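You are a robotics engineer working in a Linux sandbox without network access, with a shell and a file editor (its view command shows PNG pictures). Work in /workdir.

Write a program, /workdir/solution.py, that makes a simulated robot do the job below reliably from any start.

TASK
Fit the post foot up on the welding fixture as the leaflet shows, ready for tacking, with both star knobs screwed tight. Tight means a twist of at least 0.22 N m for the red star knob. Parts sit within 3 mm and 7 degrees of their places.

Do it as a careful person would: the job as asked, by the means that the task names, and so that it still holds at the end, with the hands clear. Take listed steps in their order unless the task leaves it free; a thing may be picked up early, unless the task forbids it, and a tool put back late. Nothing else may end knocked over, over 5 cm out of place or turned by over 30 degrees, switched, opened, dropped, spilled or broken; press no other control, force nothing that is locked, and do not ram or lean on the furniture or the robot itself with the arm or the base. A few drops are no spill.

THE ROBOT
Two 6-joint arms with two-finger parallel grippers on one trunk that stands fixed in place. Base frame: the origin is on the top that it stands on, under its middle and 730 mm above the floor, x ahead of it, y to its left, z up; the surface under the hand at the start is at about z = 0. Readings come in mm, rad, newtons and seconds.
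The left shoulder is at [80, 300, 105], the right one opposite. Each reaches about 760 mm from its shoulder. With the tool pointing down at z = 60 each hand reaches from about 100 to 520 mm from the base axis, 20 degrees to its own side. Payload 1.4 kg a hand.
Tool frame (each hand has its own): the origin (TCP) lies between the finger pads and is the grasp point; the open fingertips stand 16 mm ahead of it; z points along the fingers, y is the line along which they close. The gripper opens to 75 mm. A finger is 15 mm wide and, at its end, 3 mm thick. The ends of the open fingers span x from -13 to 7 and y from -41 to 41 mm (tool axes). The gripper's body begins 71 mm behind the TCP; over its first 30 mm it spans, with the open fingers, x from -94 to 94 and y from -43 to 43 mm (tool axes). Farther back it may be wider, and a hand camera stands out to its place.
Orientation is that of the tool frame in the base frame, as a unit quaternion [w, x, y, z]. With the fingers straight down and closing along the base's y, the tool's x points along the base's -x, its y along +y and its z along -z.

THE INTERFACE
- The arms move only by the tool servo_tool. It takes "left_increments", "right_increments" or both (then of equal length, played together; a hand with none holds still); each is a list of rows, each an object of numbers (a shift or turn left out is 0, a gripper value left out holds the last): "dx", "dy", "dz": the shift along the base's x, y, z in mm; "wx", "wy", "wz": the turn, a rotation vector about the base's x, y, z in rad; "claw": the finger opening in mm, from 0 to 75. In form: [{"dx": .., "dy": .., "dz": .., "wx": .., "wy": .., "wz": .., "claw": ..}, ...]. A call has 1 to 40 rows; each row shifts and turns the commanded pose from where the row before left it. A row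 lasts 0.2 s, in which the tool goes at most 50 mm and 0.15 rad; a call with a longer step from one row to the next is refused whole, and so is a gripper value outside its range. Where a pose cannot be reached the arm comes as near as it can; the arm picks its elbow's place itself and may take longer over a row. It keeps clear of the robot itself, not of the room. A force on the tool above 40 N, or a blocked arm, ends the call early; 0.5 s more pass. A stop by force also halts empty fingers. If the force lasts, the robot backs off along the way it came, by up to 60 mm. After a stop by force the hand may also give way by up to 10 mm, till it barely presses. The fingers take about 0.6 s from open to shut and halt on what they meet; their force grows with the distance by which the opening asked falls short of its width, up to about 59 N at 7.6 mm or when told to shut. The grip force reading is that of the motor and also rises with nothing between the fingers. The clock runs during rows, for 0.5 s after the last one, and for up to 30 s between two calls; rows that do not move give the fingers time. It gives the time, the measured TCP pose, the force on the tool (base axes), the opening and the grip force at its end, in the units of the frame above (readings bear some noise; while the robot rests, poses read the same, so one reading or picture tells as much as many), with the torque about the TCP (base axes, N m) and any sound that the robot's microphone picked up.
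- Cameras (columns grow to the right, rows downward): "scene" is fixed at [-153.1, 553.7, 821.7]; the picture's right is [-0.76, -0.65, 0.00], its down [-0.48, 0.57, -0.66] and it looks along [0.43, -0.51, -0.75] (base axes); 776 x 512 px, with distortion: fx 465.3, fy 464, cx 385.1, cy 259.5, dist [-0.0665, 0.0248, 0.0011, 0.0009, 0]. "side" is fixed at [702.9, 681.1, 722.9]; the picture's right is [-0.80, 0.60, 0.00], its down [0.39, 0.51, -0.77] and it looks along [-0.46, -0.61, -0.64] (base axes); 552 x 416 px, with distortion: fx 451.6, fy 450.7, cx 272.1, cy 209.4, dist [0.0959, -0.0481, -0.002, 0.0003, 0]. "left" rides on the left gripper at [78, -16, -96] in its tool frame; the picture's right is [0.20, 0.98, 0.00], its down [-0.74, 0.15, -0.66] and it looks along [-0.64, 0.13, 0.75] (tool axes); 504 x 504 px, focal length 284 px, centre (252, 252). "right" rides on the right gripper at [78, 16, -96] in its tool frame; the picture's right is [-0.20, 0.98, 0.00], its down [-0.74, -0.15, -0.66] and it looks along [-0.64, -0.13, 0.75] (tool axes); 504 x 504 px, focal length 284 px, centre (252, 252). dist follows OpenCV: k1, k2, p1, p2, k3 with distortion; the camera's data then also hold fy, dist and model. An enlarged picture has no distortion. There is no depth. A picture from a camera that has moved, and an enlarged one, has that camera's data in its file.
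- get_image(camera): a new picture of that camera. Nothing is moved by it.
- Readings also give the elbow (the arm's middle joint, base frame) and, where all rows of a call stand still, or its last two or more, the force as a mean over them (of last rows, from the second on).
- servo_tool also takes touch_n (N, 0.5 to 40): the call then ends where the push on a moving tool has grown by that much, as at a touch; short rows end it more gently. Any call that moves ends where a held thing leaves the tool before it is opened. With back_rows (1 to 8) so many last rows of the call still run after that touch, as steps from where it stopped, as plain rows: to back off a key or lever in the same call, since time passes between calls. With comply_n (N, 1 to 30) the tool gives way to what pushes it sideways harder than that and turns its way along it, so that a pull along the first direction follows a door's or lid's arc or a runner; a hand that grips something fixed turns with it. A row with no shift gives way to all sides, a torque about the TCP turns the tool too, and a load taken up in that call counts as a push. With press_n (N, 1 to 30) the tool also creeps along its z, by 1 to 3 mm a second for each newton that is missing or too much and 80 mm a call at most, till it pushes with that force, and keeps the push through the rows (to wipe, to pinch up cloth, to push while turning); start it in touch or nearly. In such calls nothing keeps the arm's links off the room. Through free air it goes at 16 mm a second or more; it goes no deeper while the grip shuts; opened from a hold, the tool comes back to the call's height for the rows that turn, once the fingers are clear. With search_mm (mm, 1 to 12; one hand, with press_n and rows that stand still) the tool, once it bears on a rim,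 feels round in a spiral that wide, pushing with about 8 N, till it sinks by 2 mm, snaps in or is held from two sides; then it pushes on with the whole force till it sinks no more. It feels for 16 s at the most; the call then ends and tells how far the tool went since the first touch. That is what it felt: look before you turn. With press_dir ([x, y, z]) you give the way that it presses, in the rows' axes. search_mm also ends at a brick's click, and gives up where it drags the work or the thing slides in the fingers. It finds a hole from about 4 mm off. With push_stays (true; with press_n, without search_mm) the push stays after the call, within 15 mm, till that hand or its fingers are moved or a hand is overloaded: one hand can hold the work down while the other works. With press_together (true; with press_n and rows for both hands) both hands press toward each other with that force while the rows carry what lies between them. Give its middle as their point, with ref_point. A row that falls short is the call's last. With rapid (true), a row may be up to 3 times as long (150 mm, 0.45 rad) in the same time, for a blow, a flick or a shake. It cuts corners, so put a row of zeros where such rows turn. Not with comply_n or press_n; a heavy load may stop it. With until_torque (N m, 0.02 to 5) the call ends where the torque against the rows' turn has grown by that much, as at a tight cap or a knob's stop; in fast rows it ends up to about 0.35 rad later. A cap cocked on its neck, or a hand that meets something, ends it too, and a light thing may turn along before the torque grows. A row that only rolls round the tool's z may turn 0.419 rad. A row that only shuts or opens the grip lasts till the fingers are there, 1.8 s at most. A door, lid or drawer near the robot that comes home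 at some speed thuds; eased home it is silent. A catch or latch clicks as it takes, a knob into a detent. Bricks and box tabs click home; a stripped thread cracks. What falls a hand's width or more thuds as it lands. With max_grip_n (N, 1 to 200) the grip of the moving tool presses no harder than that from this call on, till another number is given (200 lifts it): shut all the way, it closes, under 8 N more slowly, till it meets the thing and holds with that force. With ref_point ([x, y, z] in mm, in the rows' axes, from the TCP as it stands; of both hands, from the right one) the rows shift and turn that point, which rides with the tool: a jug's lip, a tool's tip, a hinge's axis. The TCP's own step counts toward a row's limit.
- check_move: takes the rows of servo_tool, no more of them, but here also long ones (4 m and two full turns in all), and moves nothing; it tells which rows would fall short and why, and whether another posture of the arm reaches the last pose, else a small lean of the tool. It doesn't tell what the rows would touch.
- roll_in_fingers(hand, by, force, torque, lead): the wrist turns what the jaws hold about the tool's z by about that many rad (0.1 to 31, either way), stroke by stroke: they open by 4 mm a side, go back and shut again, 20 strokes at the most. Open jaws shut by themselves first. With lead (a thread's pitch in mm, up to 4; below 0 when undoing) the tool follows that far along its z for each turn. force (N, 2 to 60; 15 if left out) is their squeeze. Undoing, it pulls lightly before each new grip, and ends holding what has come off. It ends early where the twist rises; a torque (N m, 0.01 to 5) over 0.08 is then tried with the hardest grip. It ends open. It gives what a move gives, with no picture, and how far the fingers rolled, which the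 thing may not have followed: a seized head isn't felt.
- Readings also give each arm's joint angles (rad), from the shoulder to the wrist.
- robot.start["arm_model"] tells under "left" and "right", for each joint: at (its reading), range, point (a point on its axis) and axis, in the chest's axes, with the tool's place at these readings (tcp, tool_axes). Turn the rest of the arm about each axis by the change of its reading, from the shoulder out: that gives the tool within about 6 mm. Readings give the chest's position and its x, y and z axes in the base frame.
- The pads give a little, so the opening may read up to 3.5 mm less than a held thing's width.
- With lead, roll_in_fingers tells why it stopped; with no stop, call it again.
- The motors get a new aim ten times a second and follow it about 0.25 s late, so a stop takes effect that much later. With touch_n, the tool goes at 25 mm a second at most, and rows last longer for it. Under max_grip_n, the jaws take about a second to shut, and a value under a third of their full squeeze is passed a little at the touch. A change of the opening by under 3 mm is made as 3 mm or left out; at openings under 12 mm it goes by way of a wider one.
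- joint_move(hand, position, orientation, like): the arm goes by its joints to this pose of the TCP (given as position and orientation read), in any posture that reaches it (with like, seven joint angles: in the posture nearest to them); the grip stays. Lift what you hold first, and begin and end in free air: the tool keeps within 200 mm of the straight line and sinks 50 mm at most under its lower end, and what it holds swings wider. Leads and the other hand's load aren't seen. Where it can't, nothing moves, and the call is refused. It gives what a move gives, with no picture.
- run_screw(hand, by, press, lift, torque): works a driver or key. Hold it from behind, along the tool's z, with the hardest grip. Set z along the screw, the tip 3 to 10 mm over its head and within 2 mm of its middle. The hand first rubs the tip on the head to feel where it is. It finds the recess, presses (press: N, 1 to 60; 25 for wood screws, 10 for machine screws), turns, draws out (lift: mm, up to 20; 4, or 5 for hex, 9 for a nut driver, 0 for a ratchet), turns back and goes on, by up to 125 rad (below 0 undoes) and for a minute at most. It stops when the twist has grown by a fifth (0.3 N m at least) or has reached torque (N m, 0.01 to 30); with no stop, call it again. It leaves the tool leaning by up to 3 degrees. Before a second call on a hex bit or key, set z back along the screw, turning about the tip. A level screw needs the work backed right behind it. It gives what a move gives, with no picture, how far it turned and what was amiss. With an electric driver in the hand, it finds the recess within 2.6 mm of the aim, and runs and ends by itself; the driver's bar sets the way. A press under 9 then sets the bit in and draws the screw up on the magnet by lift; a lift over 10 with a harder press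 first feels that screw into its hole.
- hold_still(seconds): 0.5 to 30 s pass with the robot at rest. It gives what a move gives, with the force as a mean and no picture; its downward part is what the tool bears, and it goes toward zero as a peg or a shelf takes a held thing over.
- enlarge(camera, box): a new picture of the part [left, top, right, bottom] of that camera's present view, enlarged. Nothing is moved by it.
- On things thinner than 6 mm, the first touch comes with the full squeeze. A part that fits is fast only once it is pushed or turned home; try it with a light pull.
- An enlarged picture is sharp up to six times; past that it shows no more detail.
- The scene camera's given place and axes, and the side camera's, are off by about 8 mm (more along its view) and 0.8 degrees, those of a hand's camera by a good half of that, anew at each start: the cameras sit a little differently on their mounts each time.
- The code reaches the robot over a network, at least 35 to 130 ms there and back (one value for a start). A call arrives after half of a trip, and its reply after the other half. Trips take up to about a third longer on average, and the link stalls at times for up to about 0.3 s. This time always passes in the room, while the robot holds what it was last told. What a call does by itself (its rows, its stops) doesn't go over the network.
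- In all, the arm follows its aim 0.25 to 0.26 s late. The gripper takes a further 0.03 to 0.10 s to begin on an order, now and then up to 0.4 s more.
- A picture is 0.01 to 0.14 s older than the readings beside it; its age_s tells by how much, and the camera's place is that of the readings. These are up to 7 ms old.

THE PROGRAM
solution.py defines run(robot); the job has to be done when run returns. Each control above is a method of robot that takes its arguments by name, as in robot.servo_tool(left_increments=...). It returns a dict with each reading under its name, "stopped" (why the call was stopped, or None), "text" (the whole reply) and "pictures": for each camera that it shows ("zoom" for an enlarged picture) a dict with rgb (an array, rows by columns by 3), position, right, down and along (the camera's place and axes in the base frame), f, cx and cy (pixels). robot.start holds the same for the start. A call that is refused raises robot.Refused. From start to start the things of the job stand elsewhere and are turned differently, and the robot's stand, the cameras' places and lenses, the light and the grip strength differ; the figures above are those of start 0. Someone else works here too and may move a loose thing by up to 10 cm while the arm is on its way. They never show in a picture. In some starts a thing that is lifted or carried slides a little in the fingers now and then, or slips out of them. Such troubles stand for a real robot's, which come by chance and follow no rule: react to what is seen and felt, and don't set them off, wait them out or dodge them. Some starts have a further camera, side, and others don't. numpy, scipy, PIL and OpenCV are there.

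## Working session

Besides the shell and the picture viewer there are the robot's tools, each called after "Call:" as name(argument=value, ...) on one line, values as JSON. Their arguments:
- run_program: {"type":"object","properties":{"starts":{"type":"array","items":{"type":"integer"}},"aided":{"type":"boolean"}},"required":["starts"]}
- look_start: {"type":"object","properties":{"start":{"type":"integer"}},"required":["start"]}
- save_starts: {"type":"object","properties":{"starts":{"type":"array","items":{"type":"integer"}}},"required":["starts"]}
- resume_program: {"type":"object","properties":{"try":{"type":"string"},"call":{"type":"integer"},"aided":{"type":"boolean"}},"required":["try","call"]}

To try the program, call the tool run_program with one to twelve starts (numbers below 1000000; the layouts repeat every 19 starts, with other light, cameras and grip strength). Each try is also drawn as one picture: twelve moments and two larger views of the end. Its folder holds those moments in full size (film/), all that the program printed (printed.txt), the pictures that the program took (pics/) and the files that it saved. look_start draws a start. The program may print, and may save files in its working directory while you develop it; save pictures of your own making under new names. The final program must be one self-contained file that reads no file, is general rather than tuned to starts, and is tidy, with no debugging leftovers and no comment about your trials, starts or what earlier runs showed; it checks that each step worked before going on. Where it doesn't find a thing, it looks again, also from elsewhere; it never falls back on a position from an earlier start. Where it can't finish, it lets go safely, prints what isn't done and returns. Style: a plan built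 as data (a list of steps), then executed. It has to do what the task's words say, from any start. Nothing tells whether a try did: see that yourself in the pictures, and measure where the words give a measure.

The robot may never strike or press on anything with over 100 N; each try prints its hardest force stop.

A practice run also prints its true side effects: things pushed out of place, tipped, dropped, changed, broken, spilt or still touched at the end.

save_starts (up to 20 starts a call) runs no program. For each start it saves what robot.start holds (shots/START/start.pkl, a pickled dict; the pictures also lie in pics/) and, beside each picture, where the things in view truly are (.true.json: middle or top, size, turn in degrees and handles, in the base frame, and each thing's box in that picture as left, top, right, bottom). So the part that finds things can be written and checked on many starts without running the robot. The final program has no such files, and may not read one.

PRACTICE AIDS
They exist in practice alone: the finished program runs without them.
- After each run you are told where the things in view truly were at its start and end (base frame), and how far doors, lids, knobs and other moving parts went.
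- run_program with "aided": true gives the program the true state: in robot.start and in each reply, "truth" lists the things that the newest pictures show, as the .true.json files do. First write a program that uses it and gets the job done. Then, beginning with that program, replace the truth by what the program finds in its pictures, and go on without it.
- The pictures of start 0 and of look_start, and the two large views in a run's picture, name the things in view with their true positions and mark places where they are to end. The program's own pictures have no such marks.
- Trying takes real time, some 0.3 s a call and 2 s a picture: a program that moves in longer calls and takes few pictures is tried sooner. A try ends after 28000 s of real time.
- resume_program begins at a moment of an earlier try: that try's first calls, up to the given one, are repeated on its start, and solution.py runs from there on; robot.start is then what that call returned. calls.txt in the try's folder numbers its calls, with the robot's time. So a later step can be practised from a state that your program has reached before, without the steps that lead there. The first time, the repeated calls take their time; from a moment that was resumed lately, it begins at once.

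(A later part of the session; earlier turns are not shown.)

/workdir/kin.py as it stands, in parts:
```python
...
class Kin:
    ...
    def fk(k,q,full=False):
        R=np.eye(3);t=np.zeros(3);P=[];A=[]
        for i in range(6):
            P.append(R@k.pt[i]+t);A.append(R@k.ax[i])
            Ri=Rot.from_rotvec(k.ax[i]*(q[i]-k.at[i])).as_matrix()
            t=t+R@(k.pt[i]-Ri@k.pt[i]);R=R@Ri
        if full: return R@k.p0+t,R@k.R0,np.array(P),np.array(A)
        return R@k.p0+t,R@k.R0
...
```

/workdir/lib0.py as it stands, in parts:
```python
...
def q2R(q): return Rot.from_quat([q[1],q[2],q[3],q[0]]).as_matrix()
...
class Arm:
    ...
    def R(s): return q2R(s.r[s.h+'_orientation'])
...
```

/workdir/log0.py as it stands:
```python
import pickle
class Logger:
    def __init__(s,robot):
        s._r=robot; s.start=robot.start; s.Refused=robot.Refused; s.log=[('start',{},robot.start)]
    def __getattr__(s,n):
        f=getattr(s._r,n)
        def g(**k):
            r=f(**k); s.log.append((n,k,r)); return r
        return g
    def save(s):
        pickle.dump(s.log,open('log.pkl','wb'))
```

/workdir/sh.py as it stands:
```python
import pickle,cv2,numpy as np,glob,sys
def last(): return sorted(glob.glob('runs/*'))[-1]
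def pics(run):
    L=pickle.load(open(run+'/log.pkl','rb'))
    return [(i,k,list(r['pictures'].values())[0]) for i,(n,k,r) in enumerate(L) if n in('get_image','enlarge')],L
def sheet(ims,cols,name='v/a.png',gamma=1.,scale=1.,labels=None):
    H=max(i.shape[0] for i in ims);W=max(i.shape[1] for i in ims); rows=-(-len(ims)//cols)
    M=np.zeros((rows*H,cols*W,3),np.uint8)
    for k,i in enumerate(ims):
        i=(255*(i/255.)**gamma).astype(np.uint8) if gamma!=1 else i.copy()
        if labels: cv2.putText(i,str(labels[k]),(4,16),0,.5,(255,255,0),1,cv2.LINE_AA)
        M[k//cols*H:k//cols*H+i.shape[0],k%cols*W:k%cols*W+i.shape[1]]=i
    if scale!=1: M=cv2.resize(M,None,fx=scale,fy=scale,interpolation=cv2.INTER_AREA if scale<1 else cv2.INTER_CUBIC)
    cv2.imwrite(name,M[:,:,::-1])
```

View /workdir/v/a.png

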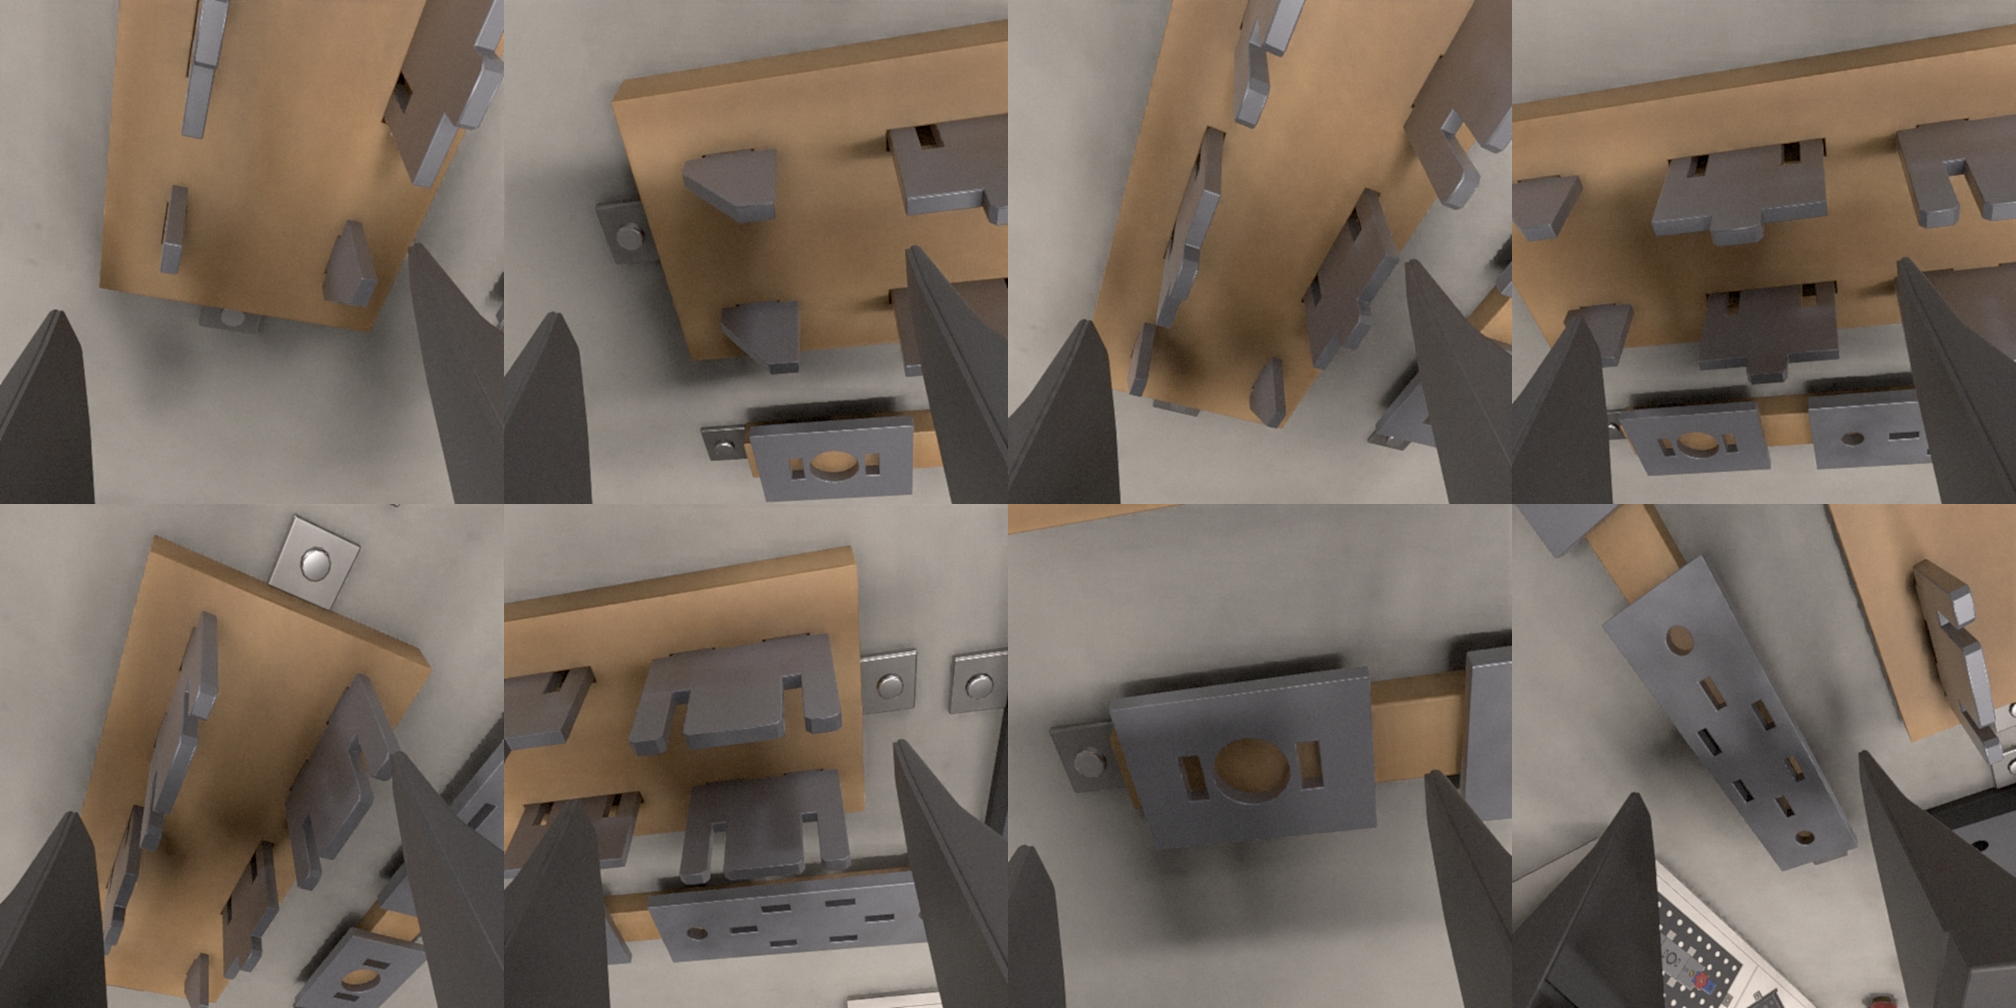

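```bash
cd /workdir; python3 - <<'E'
from kin import *
np.set_printoptions(linewidth=160,suppress=True)
for run in ('runs/007_start0','runs/007_start19'):
  L=pickle.load(open(run+'/log.pkl','rb'))
  for h in ('left','right'):
    K=Kin(L[0][2],h);A=[];B=[];W=[];W2=[]
    for i,(n,k,r) in enumerate(L):
        if n=='get_image' and k['camera']==h:
            c=r['pictures'][h];m=L[i-1][2];R=q2R(m[h+'_orientation']);p=np.array(m[h+'_position'])
            C=np.array([c['right'],c['down'],c['along']]).T
            A.append(np.r_[R.T@(c['position']-p),C.T@(p-c['position'])]);W.append(R.T@C)
            pf,Rf=K.fk(np.array(m[h+'_joint angles'])[[0,1,3,4,5,6]]);B.append(np.r_[R.T@(pf-p),np.degrees(Rot.from_matrix(R.T@Rf).as_rotvec())])
    Wm=Rot.from_matrix(W).mean()
    print(h,np.mean(A,0).round(2),np.std(A,0).round(2),np.degrees((Rot.from_matrix(W)*Wm.inv()).as_rotvec().std(0)).round(3),'fk',np.mean(B,0).round(2),np.std(B,0).round(2))
    print(Wm.as_matrix().T.round(4).tolist())
  print([ (r['left_position'],r['left_orientation']) for n,k,r in L[1:12] if n=='servo_tool'])
E
```

```text
left [ 78.36 -16.44 -96.83   0.23  -3.23 125.61] [0.32 0.4  0.2  0.35 0.27 0.2 ] [0.072 0.053 0.05 ] fk [ 0.01  0.02 -0.03  0.02  0.01 -0.  ] [0.22 0.23 0.2  0.06 0.05 0.07]
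[[0.2025, 0.9793, -0.0001], [-0.7384, 0.1527, -0.6568], [-0.6432, 0.133, 0.754]]
right [ 78.45  15.96 -95.66   0.37  -2.49 124.71] [0.49 0.41 0.2  0.4  0.47 0.32] [0.063 0.062 0.048] fk [-0.03  0.   -0.08  0.01 -0.03  0.01] [0.22 0.22 0.23 0.07 0.07 0.07]
[[-0.2032, 0.9791, 0.0005], [-0.7383, -0.1529, -0.657], [-0.6432, -0.1339, 0.7539]]
[([397.5, 294.7, 118.0], [-0.006, -0.003, 1.0, -0.006]), ([397.5, 294.7, 118.0], [-0.006, -0.003, 1.0, -0.006]), ([397.5, 294.7, 118.0], [-0.006, -0.003, 1.0, -0.006]), ([397.5, 294.7, 118.0], [-0.006, -0.003, 1.0, -0.006]), ([397.5, 294.7, 118.0], [-0.006, -0.003, 1.0, -0.006]), ([397.5, 294.7, 118.0], [-0.006, -0.003, 1.0, -0.006])]
left [ 78.29 -16.58 -96.78   0.4   -3.28 125.54] [0.45 0.37 0.17 0.31 0.29 0.28] [0.092 0.076 0.048] fk [ 0.09  0.01 -0.12 -0.01 -0.01  0.01] [0.22 0.31 0.24 0.06 0.07 0.08]
[[0.2014, 0.9795, -0.0008], [-0.7384, 0.1513, -0.6572], [-0.6436, 0.1329, 0.7537]]
right [ 78.68  15.97 -95.2    0.45  -2.11 124.52] [0.47 0.29 0.25 0.38 0.52 0.3 ] [0.099 0.095 0.05 ] fk [ 0.01  0.03 -0.05  0.02 -0.02  0.01] [0.27 0.25 0.18 0.05 0.07 0.05]
[[-0.2036, 0.9791, 0.0007], [-0.7377, -0.1529, -0.6576], [-0.6437, -0.1344, 0.7534]]
[([397.5, 294.5, 117.7], [-0.006, -0.003, 1.0, -0.006]), ([397.5, 294.5, 117.7], [-0.006, -0.003, 1.0, -0.006]), ([397.5, 294.5, 117.7], [-0.006, -0.003, 1.0, -0.006]), ([397.5, 294.5, 117.7], [-0.006, -0.003, 1.0, -0.006]), ([397.5, 294.5, 117.7], [-0.006, -0.003, 1.0, -0.006]), ([397.5, 294.5, 117.7], [-0.006, -0.003, 1.0, -0.006])]
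```

```bash
cd /workdir; mkdir -p src; cat > src/a_math.py <<'E'
"""Fits the post foot up on the welding fixture with two arms, guided by the cameras."""
import itertools
import math

import cv2
import numpy as np
from scipy.spatial import ConvexHull

cv2.setNumThreads(1)

# ---------------------------------------------------------------- poses (mm, rad; 4 x 4 matrices)

EX, EY, EZ = np.eye(3)
DEG = math.pi / 180


def unit(v):
    v = np.asarray(v, float)
    return v / np.maximum(np.linalg.norm(v, axis=-1, keepdims=True), 1e-12)


def norm(v):
    return float(np.linalg.norm(v))


def rot(vector):
    return cv2.Rodrigues(np.asarray(vector, float).reshape(3, 1))[0]


def rotvec(R):
    axis = np.array([R[2, 1] - R[1, 2], R[0, 2] - R[2, 0], R[1, 0] - R[0, 1]]) / 2
    sine, cosine = norm(axis), (np.trace(R) - 1) / 2
    if sine < 1e-6:
        return axis if cosine > 0 else cv2.Rodrigues(np.ascontiguousarray(R))[0].ravel()
    return axis / sine * math.atan2(sine, cosine)


def pose(p=(0, 0, 0), R=None):
    T = np.eye(4)
    T[:3, 3] = p
    if R is not None:
        T[:3, :3] = R
    return T


def shift(x=0., y=0., z=0.):
    return pose((x, y, z))


def turn(axis, degrees):
    return pose(R=rot(np.asarray(axis, float) * degrees * DEG))


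def inv(T):
    return pose(-T[:3, :3].T @ T[:3, 3], T[:3, :3].T)


def apply(T, points):
    return np.asarray(points) @ T[:3, :3].T + T[:3, 3]


def nudge(T, d):
    """T shifted by d[:3] and turned by d[3:] about its own origin, in the outer frame's axes."""
    return pose(T[:3, 3] + d[:3], rot(d[3:]) @ T[:3, :3])


def gap(A, B):
    """The nudge that takes pose A to pose B."""
    return np.r_[B[:3, 3] - A[:3, 3], rotvec(B[:3, :3] @ A[:3, :3].T)]


def align(a, b):
    """The least rotation that takes direction a to direction b."""
    axis = np.cross(a, b)
    if norm(axis) < 1e-9 and np.dot(a, b) < 0:
        return rot(unit(np.cross(a, EX if abs(a[0]) < .9 else EY)) * math.pi)
    return rot(unit(axis) * math.atan2(norm(axis), np.dot(a, b)))


def orthonormal(M):
    u, _, vt = np.linalg.svd(M)
    return u @ vt


def from_quaternion(q):
    v = np.asarray(q[1:], float)
    return rot(unit(v) * 2 * math.atan2(norm(v), q[0]))


def cross(a, b):
    a, b = np.asarray(a), np.asarray(b)
    return np.stack([a[..., 1] * b[..., 2] - a[..., 2] * b[..., 1], a[..., 2] * b[..., 0] - a[..., 0] * b[..., 2],
                     a[..., 0] * b[..., 1] - a[..., 1] * b[..., 0]], -1)


def dot(a, b):
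    return np.einsum("...i,...i->...", a, b)


def wrap(angle):
    return (angle + math.pi) % (2 * math.pi) - math.pi


DOWN = turn(EY, 180)
E
python3 - <<'E'
import sys; sys.path.insert(0,'src')
from a_math import *
import pickle
from scipy.optimize import least_squares
np.set_printoptions(linewidth=160,suppress=True)
def fk(a,by,g):
    R=lambda ax,t: pose(R=rot(ax*t))
    return shift(60+g[0],by+g[1],0)@R(EZ,a[0])@shift(20+g[2],0,105+g[3])@R(EY,a[1])@shift(g[4],0,264+g[5])@R(EY,a[2])@shift(-60+g[6],0,245+g[7])@R(EY,a[3])@shift(g[8],g[9],74+g[10])@R(EX,a[4])@R(EZ,a[5])@shift(44+g[11],g[12],166+g[13])
for h,by in (('left',300),('right',-300)):
    D=[]
    for run in ('runs/007_start0','runs/007_start19','runs/009_start0','runs/008_start0'):
        for n,k,r in pickle.load(open(run+'/log.pkl','rb')):
            if n=='servo_tool' and h+'_increments' in k:
                q=np.array(r[h+'_joint angles'])[[0,1,3,4,5,6]]; q[4]-=np.pi/2
                D.append((q,pose(r[h+'_position'],from_quaternion(r[h+'_orientation']))))
    best=None
    for sg in itertools.product((1,-1),repeat=3):
        S=np.array([sg[0],1,1,1,sg[1],sg[2]])
        e=np.mean([norm(gap(fk(q*S,by,np.zeros(14)),T)) for q,T in D])
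        if best is None or e<best[0]: best=(e,S)
    S=best[1]
    f=lambda g: np.r_[np.ravel([gap(fk(q*S,by,g),T)*[1,1,1,200,200,200] for q,T in D]),g*.1]
    o=least_squares(f,np.zeros(14)); print(h,S,best[0],o.x.round(2),o.fun[:-14].reshape(-1,6).std(0).round(2))
E
```

```text
left [-1  1  1  1 -1 -1] 0.4713689531002401 [ 0.04  0.05  0.41 -0.11 -0.18  0.04 -0.03 -0.35 -0.05 -0.04  0.08 -0.05 -0.01  0.25] [0.23 0.24 0.27 0.21 0.22 0.25]
right [1 1 1 1 1 1] 0.4624676921913941 [ 0.11  0.08  0.61 -0.24 -0.05 -0.24 -0.13 -0.61  0.09  0.   -0.06  0.01  0.02  0.12] [0.23 0.2  0.23 0.23 0.21 0.21]
```

```bash
cd /workdir; cat > src/b_kin.py <<'E'


# ---------------------------------------------------------------- arm kinematics

SIDE = {"left": 1, "right": -1}
LINKS = np.array([[0, 0, 0], [20.4, 0, 105], [0, 0, 264], [-60, 0, 244.6], [0, 0, 74], [0, 0, 0], [44, 0, 166.2]])
AXES = np.array([EZ, EY, EY, EY, EX, EZ])
LOW = np.array([-2.55, -1.536, .42, -1.536, -1.536, -2.059])
HIGH = np.array([2.55, 2.059, 3.054, 1.536, 1.536, 2.059])


def shoulder(hand):
    return np.array([60., 300. * SIDE[hand], 0.])


def chain(hand, q):
    """Tool pose, and a point on each joint's axis with that axis."""
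    p, R = shoulder(hand), np.eye(3)
    points, axes = [], []
    for link, axis, angle in zip(LINKS, AXES, q):
        p = p + R @ link
        points.append(p)
        axes.append(R @ axis)
        R = R @ rot(axis * angle)
    return pose(p + R @ LINKS[6], R), np.array(points), np.array(axes)


def forward(hand, q):
    return chain(hand, q)[0]


def joints(hand, T):
    """Joint angles for one tool pose or a stack of them; not a number where it is too far away."""
    R = T[..., :3, :3]
    w = T[..., :3, 3] - R @ LINKS[6] - shoulder(hand)
    yaw = np.arctan2(w[..., 1], w[..., 0])
    c, s = np.cos(yaw)[..., None], np.sin(yaw)[..., None]
    out, across = c * R[..., 0, :] + s * R[..., 1, :], c * R[..., 1, :] - s * R[..., 0, :]
    pitch = (np.arctan2(out[..., 2], R[..., 2, 2]) + 1) % (2 * math.pi) - 1
    r = np.hypot(w[..., 0], w[..., 1]) - LINKS[1, 0] - LINKS[4, 2] * np.sin(pitch)
    z = w[..., 2] - LINKS[1, 2] - LINKS[4, 2] * np.cos(pitch)
    upper, fore = LINKS[2, 2], norm(LINKS[3])
    with np.errstate(invalid="ignore"):
        bend = np.arccos((r * r + z * z - upper ** 2 - fore ** 2) / (2 * upper * fore))
    lift = np.arctan2(r, z) - np.arctan2(fore * np.sin(bend), upper + fore * np.cos(bend))
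    elbow = bend - math.atan2(LINKS[3, 0], LINKS[3, 2])
    return np.stack([yaw, lift, elbow, pitch - lift - elbow, -np.arcsin(np.clip(across[..., 2], -1, 1)),
                     np.arctan2(across[..., 0], across[..., 1])], -1)


def slack(q):
    """How far the joints are from their nearest stop; below zero out of reach."""
    return np.nan_to_num(np.minimum(q - LOW, HIGH - q), nan=-1.).min(-1)
E
cat > build.py <<'E'
import glob,sys
def build(extra=(),out='solution.py',upto='z'):
    fs=[f for f in sorted(glob.glob('src/*.py')) if f[4]<=upto]
    open(out,'w').write(''.join(open(f).read() for f in fs+list(extra)))
if __name__=='__main__':
    build(sys.argv[2:],upto=sys.argv[1]); build(out='core.py')
E
python3 build.py z; python3 - <<'E'
from core import *
import pickle
from scipy.optimize import least_squares
np.set_printoptions(linewidth=160,suppress=True)
q=np.array([.3,.4,1.3,1.1,.2,-1]);print(joints('left',forward('left',q)))
for run in ('runs/007_start0','runs/007_start19'):
  L=pickle.load(open(run+'/log.pkl','rb'))
  for h in ('left','right'):
    T0=pose(L[0][2][h+'_position'],from_quaternion(L[0][2][h+'_orientation'])); C=T0.copy(); D=[]
    for n,k,r in L:
        if n=='servo_tool' and h+'_increments' in k:
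            hist=[]
            for row in k[h+'_increments']:
                C=nudge(C,np.array([row.get(a,0.) for a in ('dx','dy','dz','wx','wy','wz')])); hist.append(joints(h,C))
            q=joints(h,pose(r[h+'_position'],from_quaternion(r[h+'_orientation'])))
            D.append((q-hist[-1],hist[-1]-hist[0],(hist[-3]-hist[-4]) if len(hist)>3 else hist[-1]*0))
    D=np.array(D)
    print(run,h)
    for j in range(6):
        m=D[:,1,j]; e=D[:,0,j]*1000; print(j,'pos %.1f sd %.1f'%(e[m>.06].mean(),e[m>.06].std()),'neg %.1f sd %.1f'%(e[m<-.06].mean(),e[m<-.06].std()), np.round(e[np.argsort(D[:,2,j])][::2]).astype(int))
E
```

```text
[ 0.3  0.4  1.3  1.1  0.2 -1. ]
runs/007_start0 left
0 pos -3.3 sd 2.3 neg 3.9 sd 2.1 [ 4  1  6  8  3  6  5  6  3 -4 -4 -2  0 -5 -3 -4]
1 pos -15.0 sd 5.2 neg 21.3 sd 6.4 [ 15   8  29  19  24  21  22   3   4 -20 -19 -12 -11 -17 -27 -11]
2 pos -15.2 sd 3.7 neg 14.1 sd 7.5 [  2  17  18  29  20  17   7   3 -11 -17 -11 -16 -16 -11 -20 -21]
3 pos -7.9 sd 4.8 neg 14.0 sd 3.5 [ 18  18  14  12  10  14  12 -11  -4 -12  -2  -3 -12   1  -4  -8]
4 pos -13.1 sd 3.7 neg 13.6 sd 2.4 [ 14  17  15  18  13  13  10   3 -10  -7 -14 -16 -16 -19 -13  -9]
5 pos -9.8 sd 2.5 neg 9.6 sd 2.5 [  8  14  12  10   9  12   9   6  -4  -7  -7  -7 -10 -13  -8  -9]
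runs/007_start0 right
0 pos -4.3 sd 2.6 neg 2.7 sd 3.4 [-2  5  8  2  2  3  3  3 -8 -5 -6 -5 -4  0 -6  1]
1 pos -15.9 sd 4.9 neg 17.4 sd 4.0 [ 17  15  16  10  16  14  28   1 -11 -18 -25 -25 -19 -15 -17 -24]
2 pos -10.4 sd 5.3 neg 18.8 sd 4.9 [ 22  16  17  26  13  16  26  24   3  33 -13 -12 -10  -5  -6  -5]
3 pos -8.9 sd 3.5 neg 11.9 sd 5.3 [ 19   6   7  13   7  14   4   6  13  -4  -3 -15  -9 -10 -12  -7]
4 pos -10.6 sd 2.3 neg 9.6 sd 2.2 [ 12  13  10   7  10   7   4   1 -13 -10  -5  -9 -12  -9 -10 -11]
5 pos -13.7 sd 3.3 neg 8.4 sd 2.7 [ 10   9   8  11  12   3   7  -1  -6 -10 -17  -7 -10 -16 -12 -18]
runs/007_start19 left
0 pos -2.5 sd 2.1 neg 3.4 sd 1.6 [ 7  4  3  4  5  5  2  9  5  1 -4 -2 -2 -1 -3  1]
1 pos -14.8 sd 3.2 neg 20.7 sd 5.5 [ 12  20  23  19  21  30  17  -1   3 -21 -14 -11 -12 -17 -15 -18]
2 pos -15.8 sd 4.4 neg 12.2 sd 6.3 [ 20  14  13  15  12  20  25  10 -12 -14 -19 -25 -20 -19 -10 -14]
3 pos -7.7 sd 3.8 neg 13.3 sd 3.9 [ 10   9   7  16  10  18  13  -2  -1  -9  -3   0 -12  -5  -9  -8]
4 pos -13.6 sd 2.2 neg 13.9 sd 3.1 [ 11  20  15  19  13  20  11   4 -12 -10 -15 -15 -16 -12 -12 -14]
5 pos -6.9 sd 3.8 neg 11.5 sd 2.6 [ 14  10  13  11   6  12  13  10   0  -9  -6  -4  -8 -12  -4  -9]
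runs/007_start19 right
0 pos -5.2 sd 3.0 neg 4.2 sd 1.8 [  2   4   3   4  -2   9   4   5  -3  -8 -10  -5  -7  -5  -5  -4]
1 pos -17.2 sd 3.5 neg 16.9 sd 3.3 [ 22  15  16  12  13  17 -17   0 -11 -22 -17 -15 -20 -17 -16 -19]
2 pos -10.7 sd 4.3 neg 19.2 sd 6.4 [ 20  21  24  17  15  22  28  26  11  28 -11 -12 -11  -6  -7 -16]
3 pos -10.8 sd 3.1 neg 11.0 sd 5.9 [ 23   3  17   9  11  14   4  14  12  -9 -14 -10 -13 -14  -9  -6]
4 pos -11.0 sd 2.5 neg 13.3 sd 1.7 [ 13  11  17  14  15  10   5   2 -12 -15 -12 -14 -12  -7 -10 -13]
5 pos -12.2 sd 2.9 neg 9.5 sd 3.0 [  8  12  12   5   5  11  15  -1 -12 -13 -16 -10  -8 -12 -12 -17]
```

```bash
cd /workdir; cat > x1.py <<'E'

def run(robot):
    robot=Logger(robot); out=[]
    H=('left','right')
    rd=lambda r,h: pose(r[h+'_position'],from_quaternion(r[h+'_orientation']))
    C={h:rd(robot.start,h) for h in H}
    def send(tag,qs):
        k={}
        for h in H:
            rows=[]
            for q in qs[h]:
                T=forward(h,q); d=gap(C[h],T); C[h]=T
                rows.append(dict(zip(('dx','dy','dz','wx','wy','wz'),map(float,d))))
            k[h+'_increments']=rows
        r=robot.servo_tool(**k)
        out.append((tag,{h:(qs[h][-1].copy(),joints(h,rd(r,h)),r[h+'_contact_force'],r[h+'_moment'],r[h+'_joint angles']) for h in H}))
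        return r
    q0={h:joints(h,C[h]) for h in H}
    q={'left':joints('left',shift(330,150,110)@DOWN),'right':joints('right',shift(300,-200,110)@DOWN)}
    send('go',{h:[q0[h]+(q[h]-q0[h])*t for t in np.linspace(0,1,25)[1:]] for h in H})
    for i in range(3): send('still',{h:[q[h]]*3 for h in H})
    step=np.array([1,3,3,2,2,2])/1000
    for sg,n in ((1,20),(-1,30),(1,25)):
        for i in range(n):
            for h in H: q[h]=q[h]+step*sg
            send('stair',{h:[q[h]] for h in H})
        for i in range(3): send('still',{h:[q[h]]*5 for h in H})
    band=np.array([3.7,17,15,10,12,10])/1000
    rng=np.random.default_rng(0)
    for i in range(8):
        for h in H: q[h]=q[h]+rng.normal(size=6)*.005
        send('dither',{h:[q[h]+band*a for a in (2,2,-1.6,-1.6,1.3,1.3,-1.1,-1.1,1,1,0)] for h in H})
    for i in range(16):
        sg={h:rng.choice([-1,1],6) for h in H}
        for h in H: q[h]=q[h]+rng.normal(size=6)*.005
        send('side',{h:[q[h]-sg[h]*band*a for a in (2,2,2,1,0,-.5,-.8,-1,-1)] for h in H})
        out[-1][1]['sg']=sg
    pickle.dump(out,open('out.pkl','wb'))
E
python3 build.py b log0.py x1.py
```

```text
(no output)
```

Call:
run_program(starts=[5], aided=true)

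```text
start 5: the program crashed; ended at 83 s after 89 calls; force stops 0; side effects: none; picture: runs/010_start5/film.png
truly, at the start (base frame, mm): slotted sole plate middle [420.0, -420.0, 18.0], turned -90.0 degrees; crown plate middle [420.0, -560.0, 17.0], turned -90.0 degrees; socket pipe middle [473.0, -139.0, 43.0], turned -96.0 degrees; rest bar middle [381.0, 300.0, 14.0], turned 54.0 degrees; locating pin middle [96.0, 95.0, 24.0], turned -121.0 degrees; heel post middle [276.0, 325.0, 21.0], turned -127.0 degrees; clamp strap middle [421.0, 196.0, 10.0], turned -8.0 degrees; gusset plate middle [272.0, -579.0, 31.0], turned -90.0 degrees; cheek plate middle [272.0, -430.0, 40.0], turned -90.0 degrees; web plate middle [272.0, -508.0, 36.0], turned -90.0 degrees; rest bar middle [110.0, 26.0, 14.0], turned -116.0 degrees; locating pin middle [88.0, -106.0, 24.0], turned 78.0 degrees; heel post middle [443.0, -76.0, 21.0], turned 58.0 degrees; clamp strap middle [487.0, 6.0, 6.0], turned -78.0 degrees; gusset plate middle [328.0, -579.0, 31.0], turned -90.0 degrees; cheek plate middle [328.0, -430.0, 40.0], turned -90.0 degrees
truly, at the end (base frame, mm): slotted sole plate middle [420.0, -420.0, 18.0], turned -90.0 degrees; crown plate middle [420.0, -560.0, 17.0], turned -90.0 degrees; socket pipe middle [473.0, -139.0, 43.0], turned -96.0 degrees; rest bar middle [381.0, 300.0, 14.0], turned 54.0 degrees; locating pin middle [96.0, 95.0, 24.0], turned -121.0 degrees; heel post middle [276.0, 325.0, 21.0], turned -127.0 degrees; clamp strap middle [421.0, 196.0, 10.0], turned -8.0 degrees; cheek plate middle [272.0, -430.0, 40.0], turned -90.0 degrees; web plate middle [272.0, -508.0, 36.0], turned -90.0 degrees; rest bar middle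 [110.0, 26.0, 14.0], turned -116.0 degrees; locating pin middle [88.0, -106.0, 24.0], turned 78.0 degrees; heel post middle [443.0, -76.0, 21.0], turned 58.0 degrees; clamp strap middle [487.0, 6.0, 6.0], turned -78.0 degrees; cheek plate middle [328.0, -430.0, 40.0], turned -90.0 degrees; web plate middle [328.0, -508.0, 36.0], turned -90.0 degrees; red star knob middle [557.0, 55.0, 12.0], turned 141.0 degrees
Traceback (most recent call last):
  File "solution.py", line 200, in run
    send('dither',{h:[q[h]+band*a for a in (2,2,-1.6,-1.6,1.3,1.3,-1.1,-1.1,1,1,0)] for h in H})
    ~~~~^^^^^^^^^^^^^^^^^^^^^^^^^^^^^^^^^^^^^^^^^^^^^^^^^^^^^^^^^^^^^^^^^^^^^^^^^^^^^^^^^^^^^^^^
  File "solution.py", line 183, in send
    r=robot.servo_tool(**k)
  File "solution.py", line 165, in g
    r=f(**k); s.log.append((n,k,r)); return r
Refused: row 3 steps farther than a row can; nothing moved
```

```bash
cd /workdir; python3 -c "import matplotlib" ; python3 - <<'E'
from sh import *
np.set_printoptions(linewidth=200,suppress=True)
O=pickle.load(open(last()+'/out.pkl','rb'))
img=np.full((1200,1500,3),255,np.uint8)
for hi,h in enumerate(('left','right')):
    qc=np.array([o[1][h][0] for o in O]);qm=np.array([o[1][h][1] for o in O]); n=88
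    for j in range(6):
        y0=100+200*j; sc=[4,1.4,1.4,2,2,2][j]*1000; m=qc[:n,j].mean()
        for arr,col in ((qc,(0,0,255)),(qm,(0,0,0))):
            for i in range(n): cv2.circle(img,(20+hi*750+i*8,int(y0-(arr[i,j]-m)*sc)),2,col,-1)
    print(h); print(((qm-qc)[88:96]*1000).round(1))
    sg=np.array([o[1]['sg'][h] for o in O[96:]]); e=(qm-qc)[96:]*1000
    for j in range(6): print(j,e[sg[:,j]>0,j].round(1),e[sg[:,j]<0,j].round(1))
cv2.imwrite('v/a.png',img)
E
```

```text
Traceback (most recent call last):
  File "<string>", line 1, in <module>
    import matplotlib
ModuleNotFoundError: No module named 'matplotlib'
Traceback (most recent call last):
  File "<stdin>", line 3, in <module>
FileNotFoundError: [Errno 2] No such file or directory: 'runs/010_start5/out.pkl'
```

View /workdir/v/a.png

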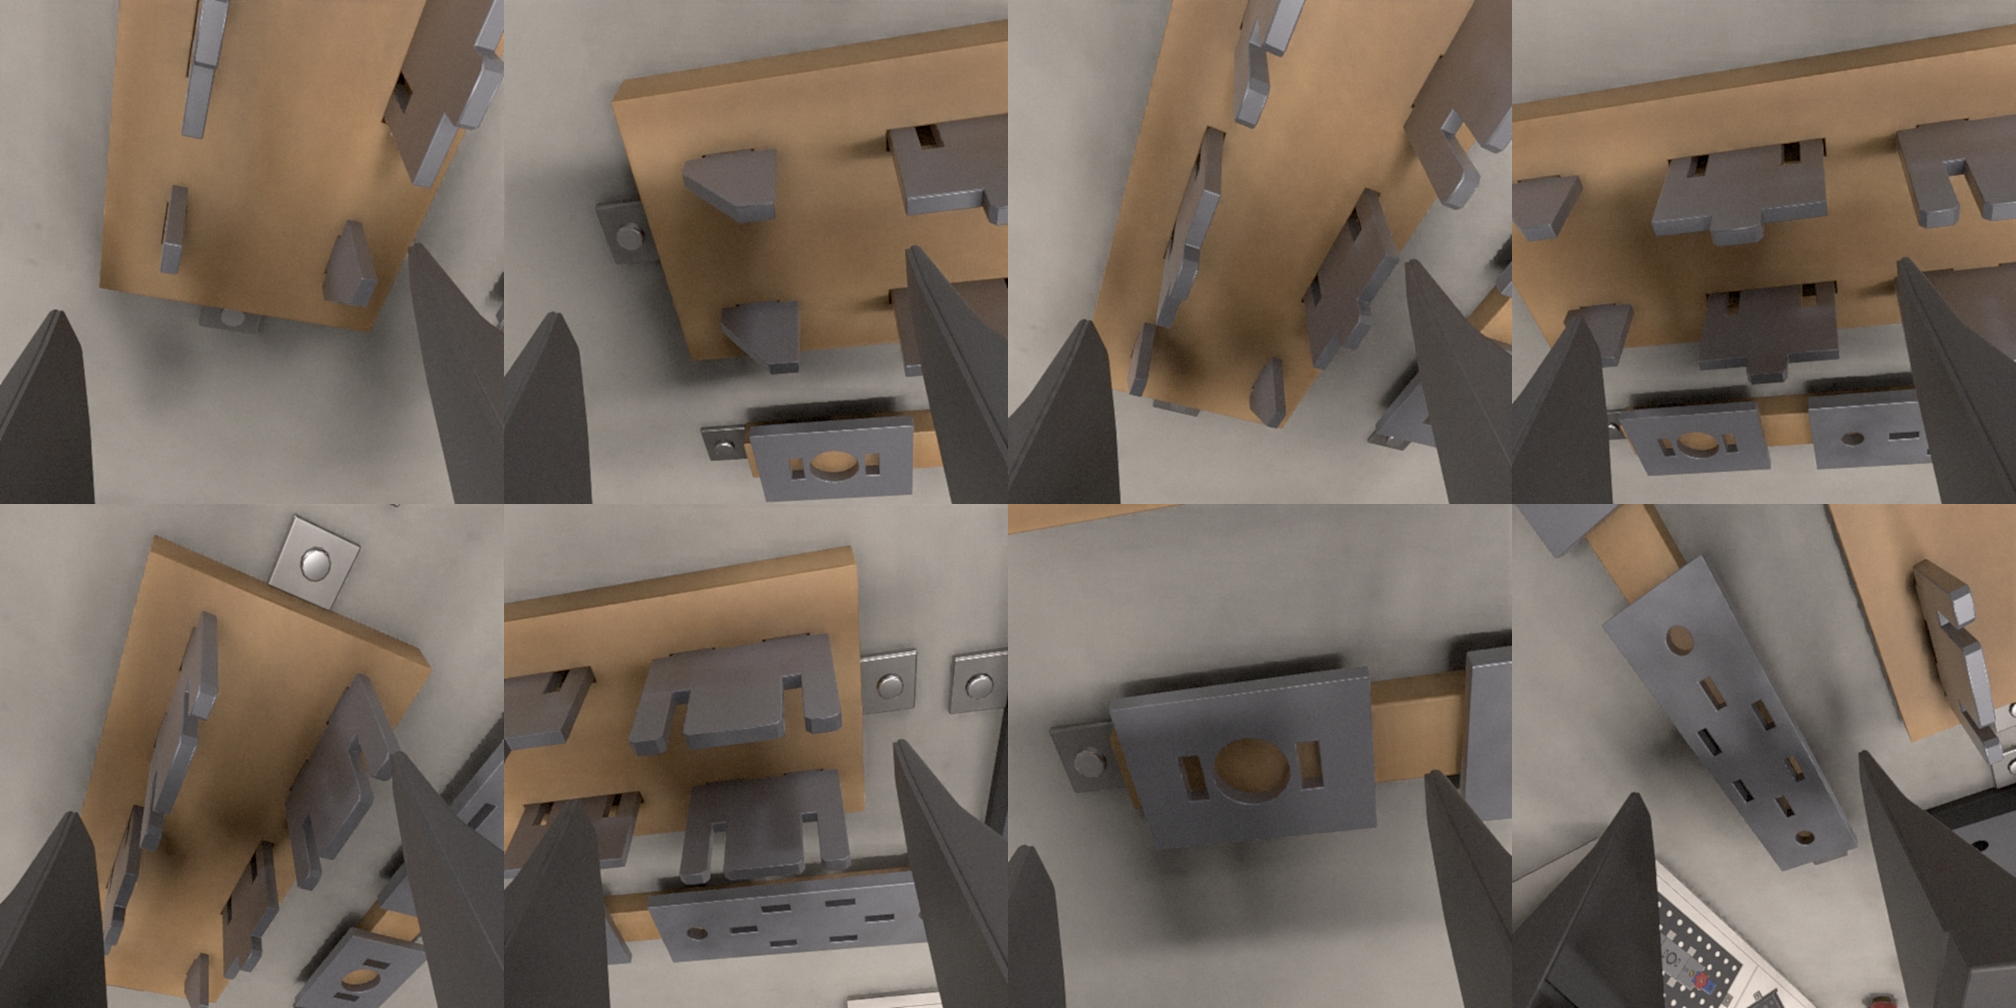

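Call:
run_program(starts=[5], aided=true)

```text
start 5: the program ran to its end; ended at 149 s after 112 calls; force stops 0; side effects: none; picture: runs/011_start5/film.png
truly, at the start (base frame, mm): slotted sole plate middle [420.0, -420.0, 18.0], turned -90.0 degrees; crown plate middle [420.0, -560.0, 17.0], turned -90.0 degrees; socket pipe middle [473.0, -139.0, 43.0], turned -96.0 degrees; rest bar middle [381.0, 300.0, 14.0], turned 54.0 degrees; locating pin middle [96.0, 95.0, 24.0], turned -121.0 degrees; heel post middle [276.0, 325.0, 21.0], turned -127.0 degrees; clamp strap middle [421.0, 196.0, 10.0], turned -8.0 degrees; gusset plate middle [272.0, -579.0, 31.0], turned -90.0 degrees; cheek plate middle [272.0, -430.0, 40.0], turned -90.0 degrees; web plate middle [272.0, -508.0, 36.0], turned -90.0 degrees; rest bar middle [110.0, 26.0, 14.0], turned -116.0 degrees; locating pin middle [88.0, -106.0, 24.0], turned 78.0 degrees; heel post middle [443.0, -76.0, 21.0], turned 58.0 degrees; clamp strap middle [487.0, 6.0, 6.0], turned -78.0 degrees; gusset plate middle [328.0, -579.0, 31.0], turned -90.0 degrees; cheek plate middle [328.0, -430.0, 40.0], turned -90.0 degrees
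truly, at the end (base frame, mm): slotted sole plate middle [420.0, -420.0, 18.0], turned -90.0 degrees; crown plate middle [420.0, -560.0, 17.0], turned -90.0 degrees; socket pipe middle [473.0, -139.0, 43.0], turned -96.0 degrees; rest bar middle [381.0, 300.0, 14.0], turned 54.0 degrees; locating pin middle [96.0, 95.0, 24.0], turned -121.0 degrees; heel post middle [276.0, 325.0, 21.0], turned -127.0 degrees; clamp strap middle [421.0, 196.0, 10.0], turned -8.0 degrees; cheek plate middle [272.0, -430.0, 40.0], turned -90.0 degrees; web plate middle [272.0, -508.0, 36.0], turned -90.0 degrees; rest bar middle [110.0, 26.0, 14.0], turned -116.0 degrees; locating pin middle [88.0, -106.0, 24.0], turned 78.0 degrees; heel post middle [443.0, -76.0, 21.0], turned 58.0 degrees; clamp strap middle [487.0, 6.0, 6.0], turned -78.0 degrees; cheek plate middle [328.0, -430.0, 40.0], turned -90.0 degrees; red star knob middle [557.0, 55.0, 12.0], turned 141.0 degrees; red star knob middle [422.0, -257.0, 12.0], turned 107.0 degrees
```

```bash
cd /workdir; cat > an1.py <<'E'
from sh import *
np.set_printoptions(linewidth=200,suppress=True)
O=pickle.load(open(last()+'/out.pkl','rb'))
img=np.full((1200,1500,3),255,np.uint8)
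for hi,h in enumerate(('left','right')):
    qc=np.array([o[1][h][0] for o in O]);qm=np.array([o[1][h][1] for o in O]); n=88
    for j in range(6):
        y0=100+200*j; sc=[4,1.4,1.4,2,2,2][j]*1000; m=qc[:n,j].mean()
        for arr,col in ((qc,(0,0,255)),(qm,(0,0,0))):
            for i in range(n): cv2.circle(img,(20+hi*750+i*8,int(y0-(arr[i,j]-m)*sc)),2,col,-1)
    print(h); print(((qm-qc)[88:96]*1000).round(1))
    sg=np.array([o[1]['sg'][h] for o in O[96:]]); e=(qm-qc)[96:]*1000
    for j in range(6): print(j,e[sg[:,j]>0,j].round(1),e[sg[:,j]<0,j].round(1))
cv2.imwrite('v/a.png',img)
E
python3 an1.py
```

```text
left
[[  0.    1.6   5.3   0.1   0.4  -0.3]
 [  6.7   1.2   2.2   1.   -0.5   1.9]
 [  4.9  13.2 -10.8   6.3  -0.2   3.4]
 [  5.4   6.6   4.3   3.8  -2.4   8.7]
 [  1.1   5.9   1.7   4.   -0.8   4.3]
 [  1.    6.9  -0.    4.3  -2.1   3.3]
 [ -1.7   4.   -2.    4.4  -1.9   6.6]
 [  3.2  -1.6   1.1   4.8  -2.4   2.5]]
0 [-0.1 -0.  -4.  -4.2 -5.9 -2.3 -1.6  2.1 -3.9] [4.6 9.4 6.1 1.8 5.2 9.2 2.9]
1 [-16.9 -20.7 -16.3  -9.8 -15.1 -10.5 -15.9 -15.9 -14.9 -13.4] [29.5 27.8 17.7 27.8 25.5 24.5]
2 [-10.8 -15.5 -17.3 -21.1 -15.1  -3.6 -15.2 -19.7 -13.6 -14. ] [14.5 19.4 10.9 15.2 11.5 11.4]
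3 [ -8.1  -8.5  -6.4  -8.8  -7.9 -10.1  -9.7] [ 8.1  6.5 12.3  9.2 14.2 12.5 17.3  9.9 13.2]
4 [ -9.2 -10.2 -11.4 -14.3 -15.1 -13.5 -12.4  -9.2] [ 6.4  8.8  7.7 11.7  6.4  8.2 11.1 10. ]
5 [ -3.6  -8.6  -9.   -8.   -7.4  -9.2 -10.4  -8.6  -7.6  -4.4  -7. ] [13.8 11.6 16.2 10.  15.4]
right
[[-0.2 -0.6  8.8 -0.9  1.7 -3.1]
 [-1.8  2.8 10.1  2.6 -0.5 -0.6]
 [ 1.8  5.1  5.3  3.1  0.9  0.5]
 [-0.7  4.4  3.8 -2.4 -1.6  3.1]
 [ 1.2 -1.1  6.4 -1.2 -1.6 -0.4]
 [-1.  -0.3  7.7  0.6 -1.2 -2. ]
 [-2.6  0.7  1.1  3.9 -0.9 -4. ]
 [-0.5  3.1  3.2  2.6 -0.5 -0.3]]
0 [-3.4 -3.9 -1.9 -0.3 -5.   2.1  0.2 -3.9] [4.8 3.7 4.4 1.  4.9 5.9 1.7 3.5]
1 [-17.9 -14.9 -10.4 -17.7 -15.4 -19.  -14.7 -13.8 -12.5 -16.4 -16.3] [21.7 22.5 17.2 23.2 18.5]
2 [-10.2 -14.3 -10.  -16.1  -9.1 -11.8  -7.1 -11.6] [ 7.6 19.4 12.3 15.3 14.1 14.5 14.3 15.3]
3 [ -9.6  -4.7  -9.9 -10.2  -6.8  -7.4  -6.9] [13.   7.4  9.2  7.2  8.7 10.  11.4 11.3  9.4]
4 [-14.5 -12.5 -16.6 -13.9] [14.6 12.5 14.5 14.3 13.9 11.6 10.  16.4 10.5 10.9 14.6 16. ]
5 [-12.8  -7.2  -6.4  -6.  -11.5 -11.7 -13.6  -5.1 -15.4] [ 5.4 11.5  4.5  9.8 10.1 11.7 10.5]
```

View /workdir/v/a.png

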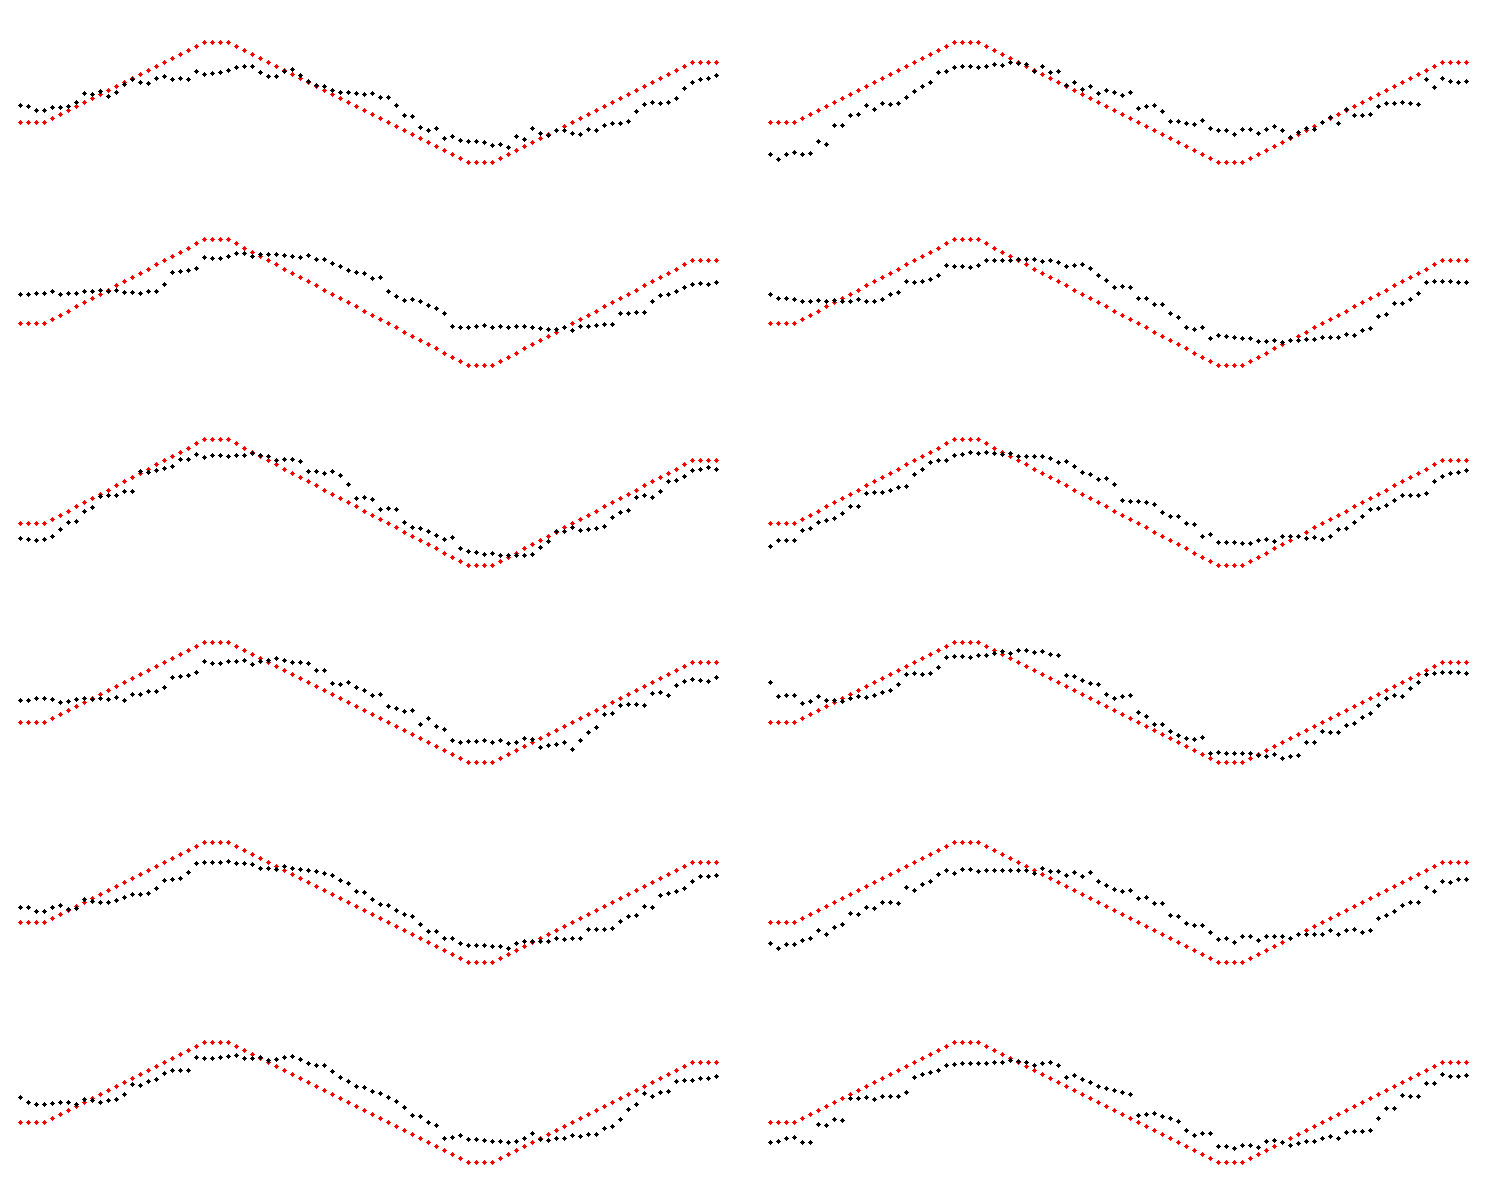

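```bash
cd /workdir; python3 - <<'E'
s=open('x1.py').read()
i=s.index("    step=np.array")
s=s[:i]+'''    band=np.array([3.7,17,15,10,12,10])/1000
    sg=np.array([1,1,-1,1,1,1])
    for i in range(10):
        send('rep',{h:[q[h]-sg*band*a for a in (0,2,2,2,1,0,-.5,-.8,-1,-1)] for h in H})
    for i in range(12):
        for h in H: q[h]=q[h]+sg*.001
        send('shift',{h:[q[h]-sg*band*a for a in (0,2,2,2,1,0,-.5,-.8,-1,-1)] for h in H})
    for i in range(10):
        send('dith',{h:[q[h]+sg*band*a for a in (1,2,2,0,-1.6,-1.6,1.3,1.3,-1.1,-1.1,1,1,0)] for h in H})
    for i in range(10):
        send('dith2',{h:[q[h]+sg*band*a*(-1)**k for k,a in enumerate(np.linspace(1.6,0,14))] for h in H})
    for i in range(8):
        send('zero',{h:[q[h]]*10 for h in H})
    for j in (1,0,4):
      for i in range(20):
        for h in H: q[h]=q[h]+np.eye(6)[j]*[.001,.002,.002,.002,.002,.002][j]+(i==0)*np.eye(6)[j]*band*.7
        send('one%d'%j,{h:[q[h]] for h in H})
        if j==1 and i>7:
            c=robot.get_image(camera='right')['pictures']['right']; out[-1][1]['cam']=c['position']
    pickle.dump(out,open('out.pkl','wb'))
'''
open('x2.py','w').write(s)
E
python3 build.py b log0.py x2.py
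```

```text
(no output)
```

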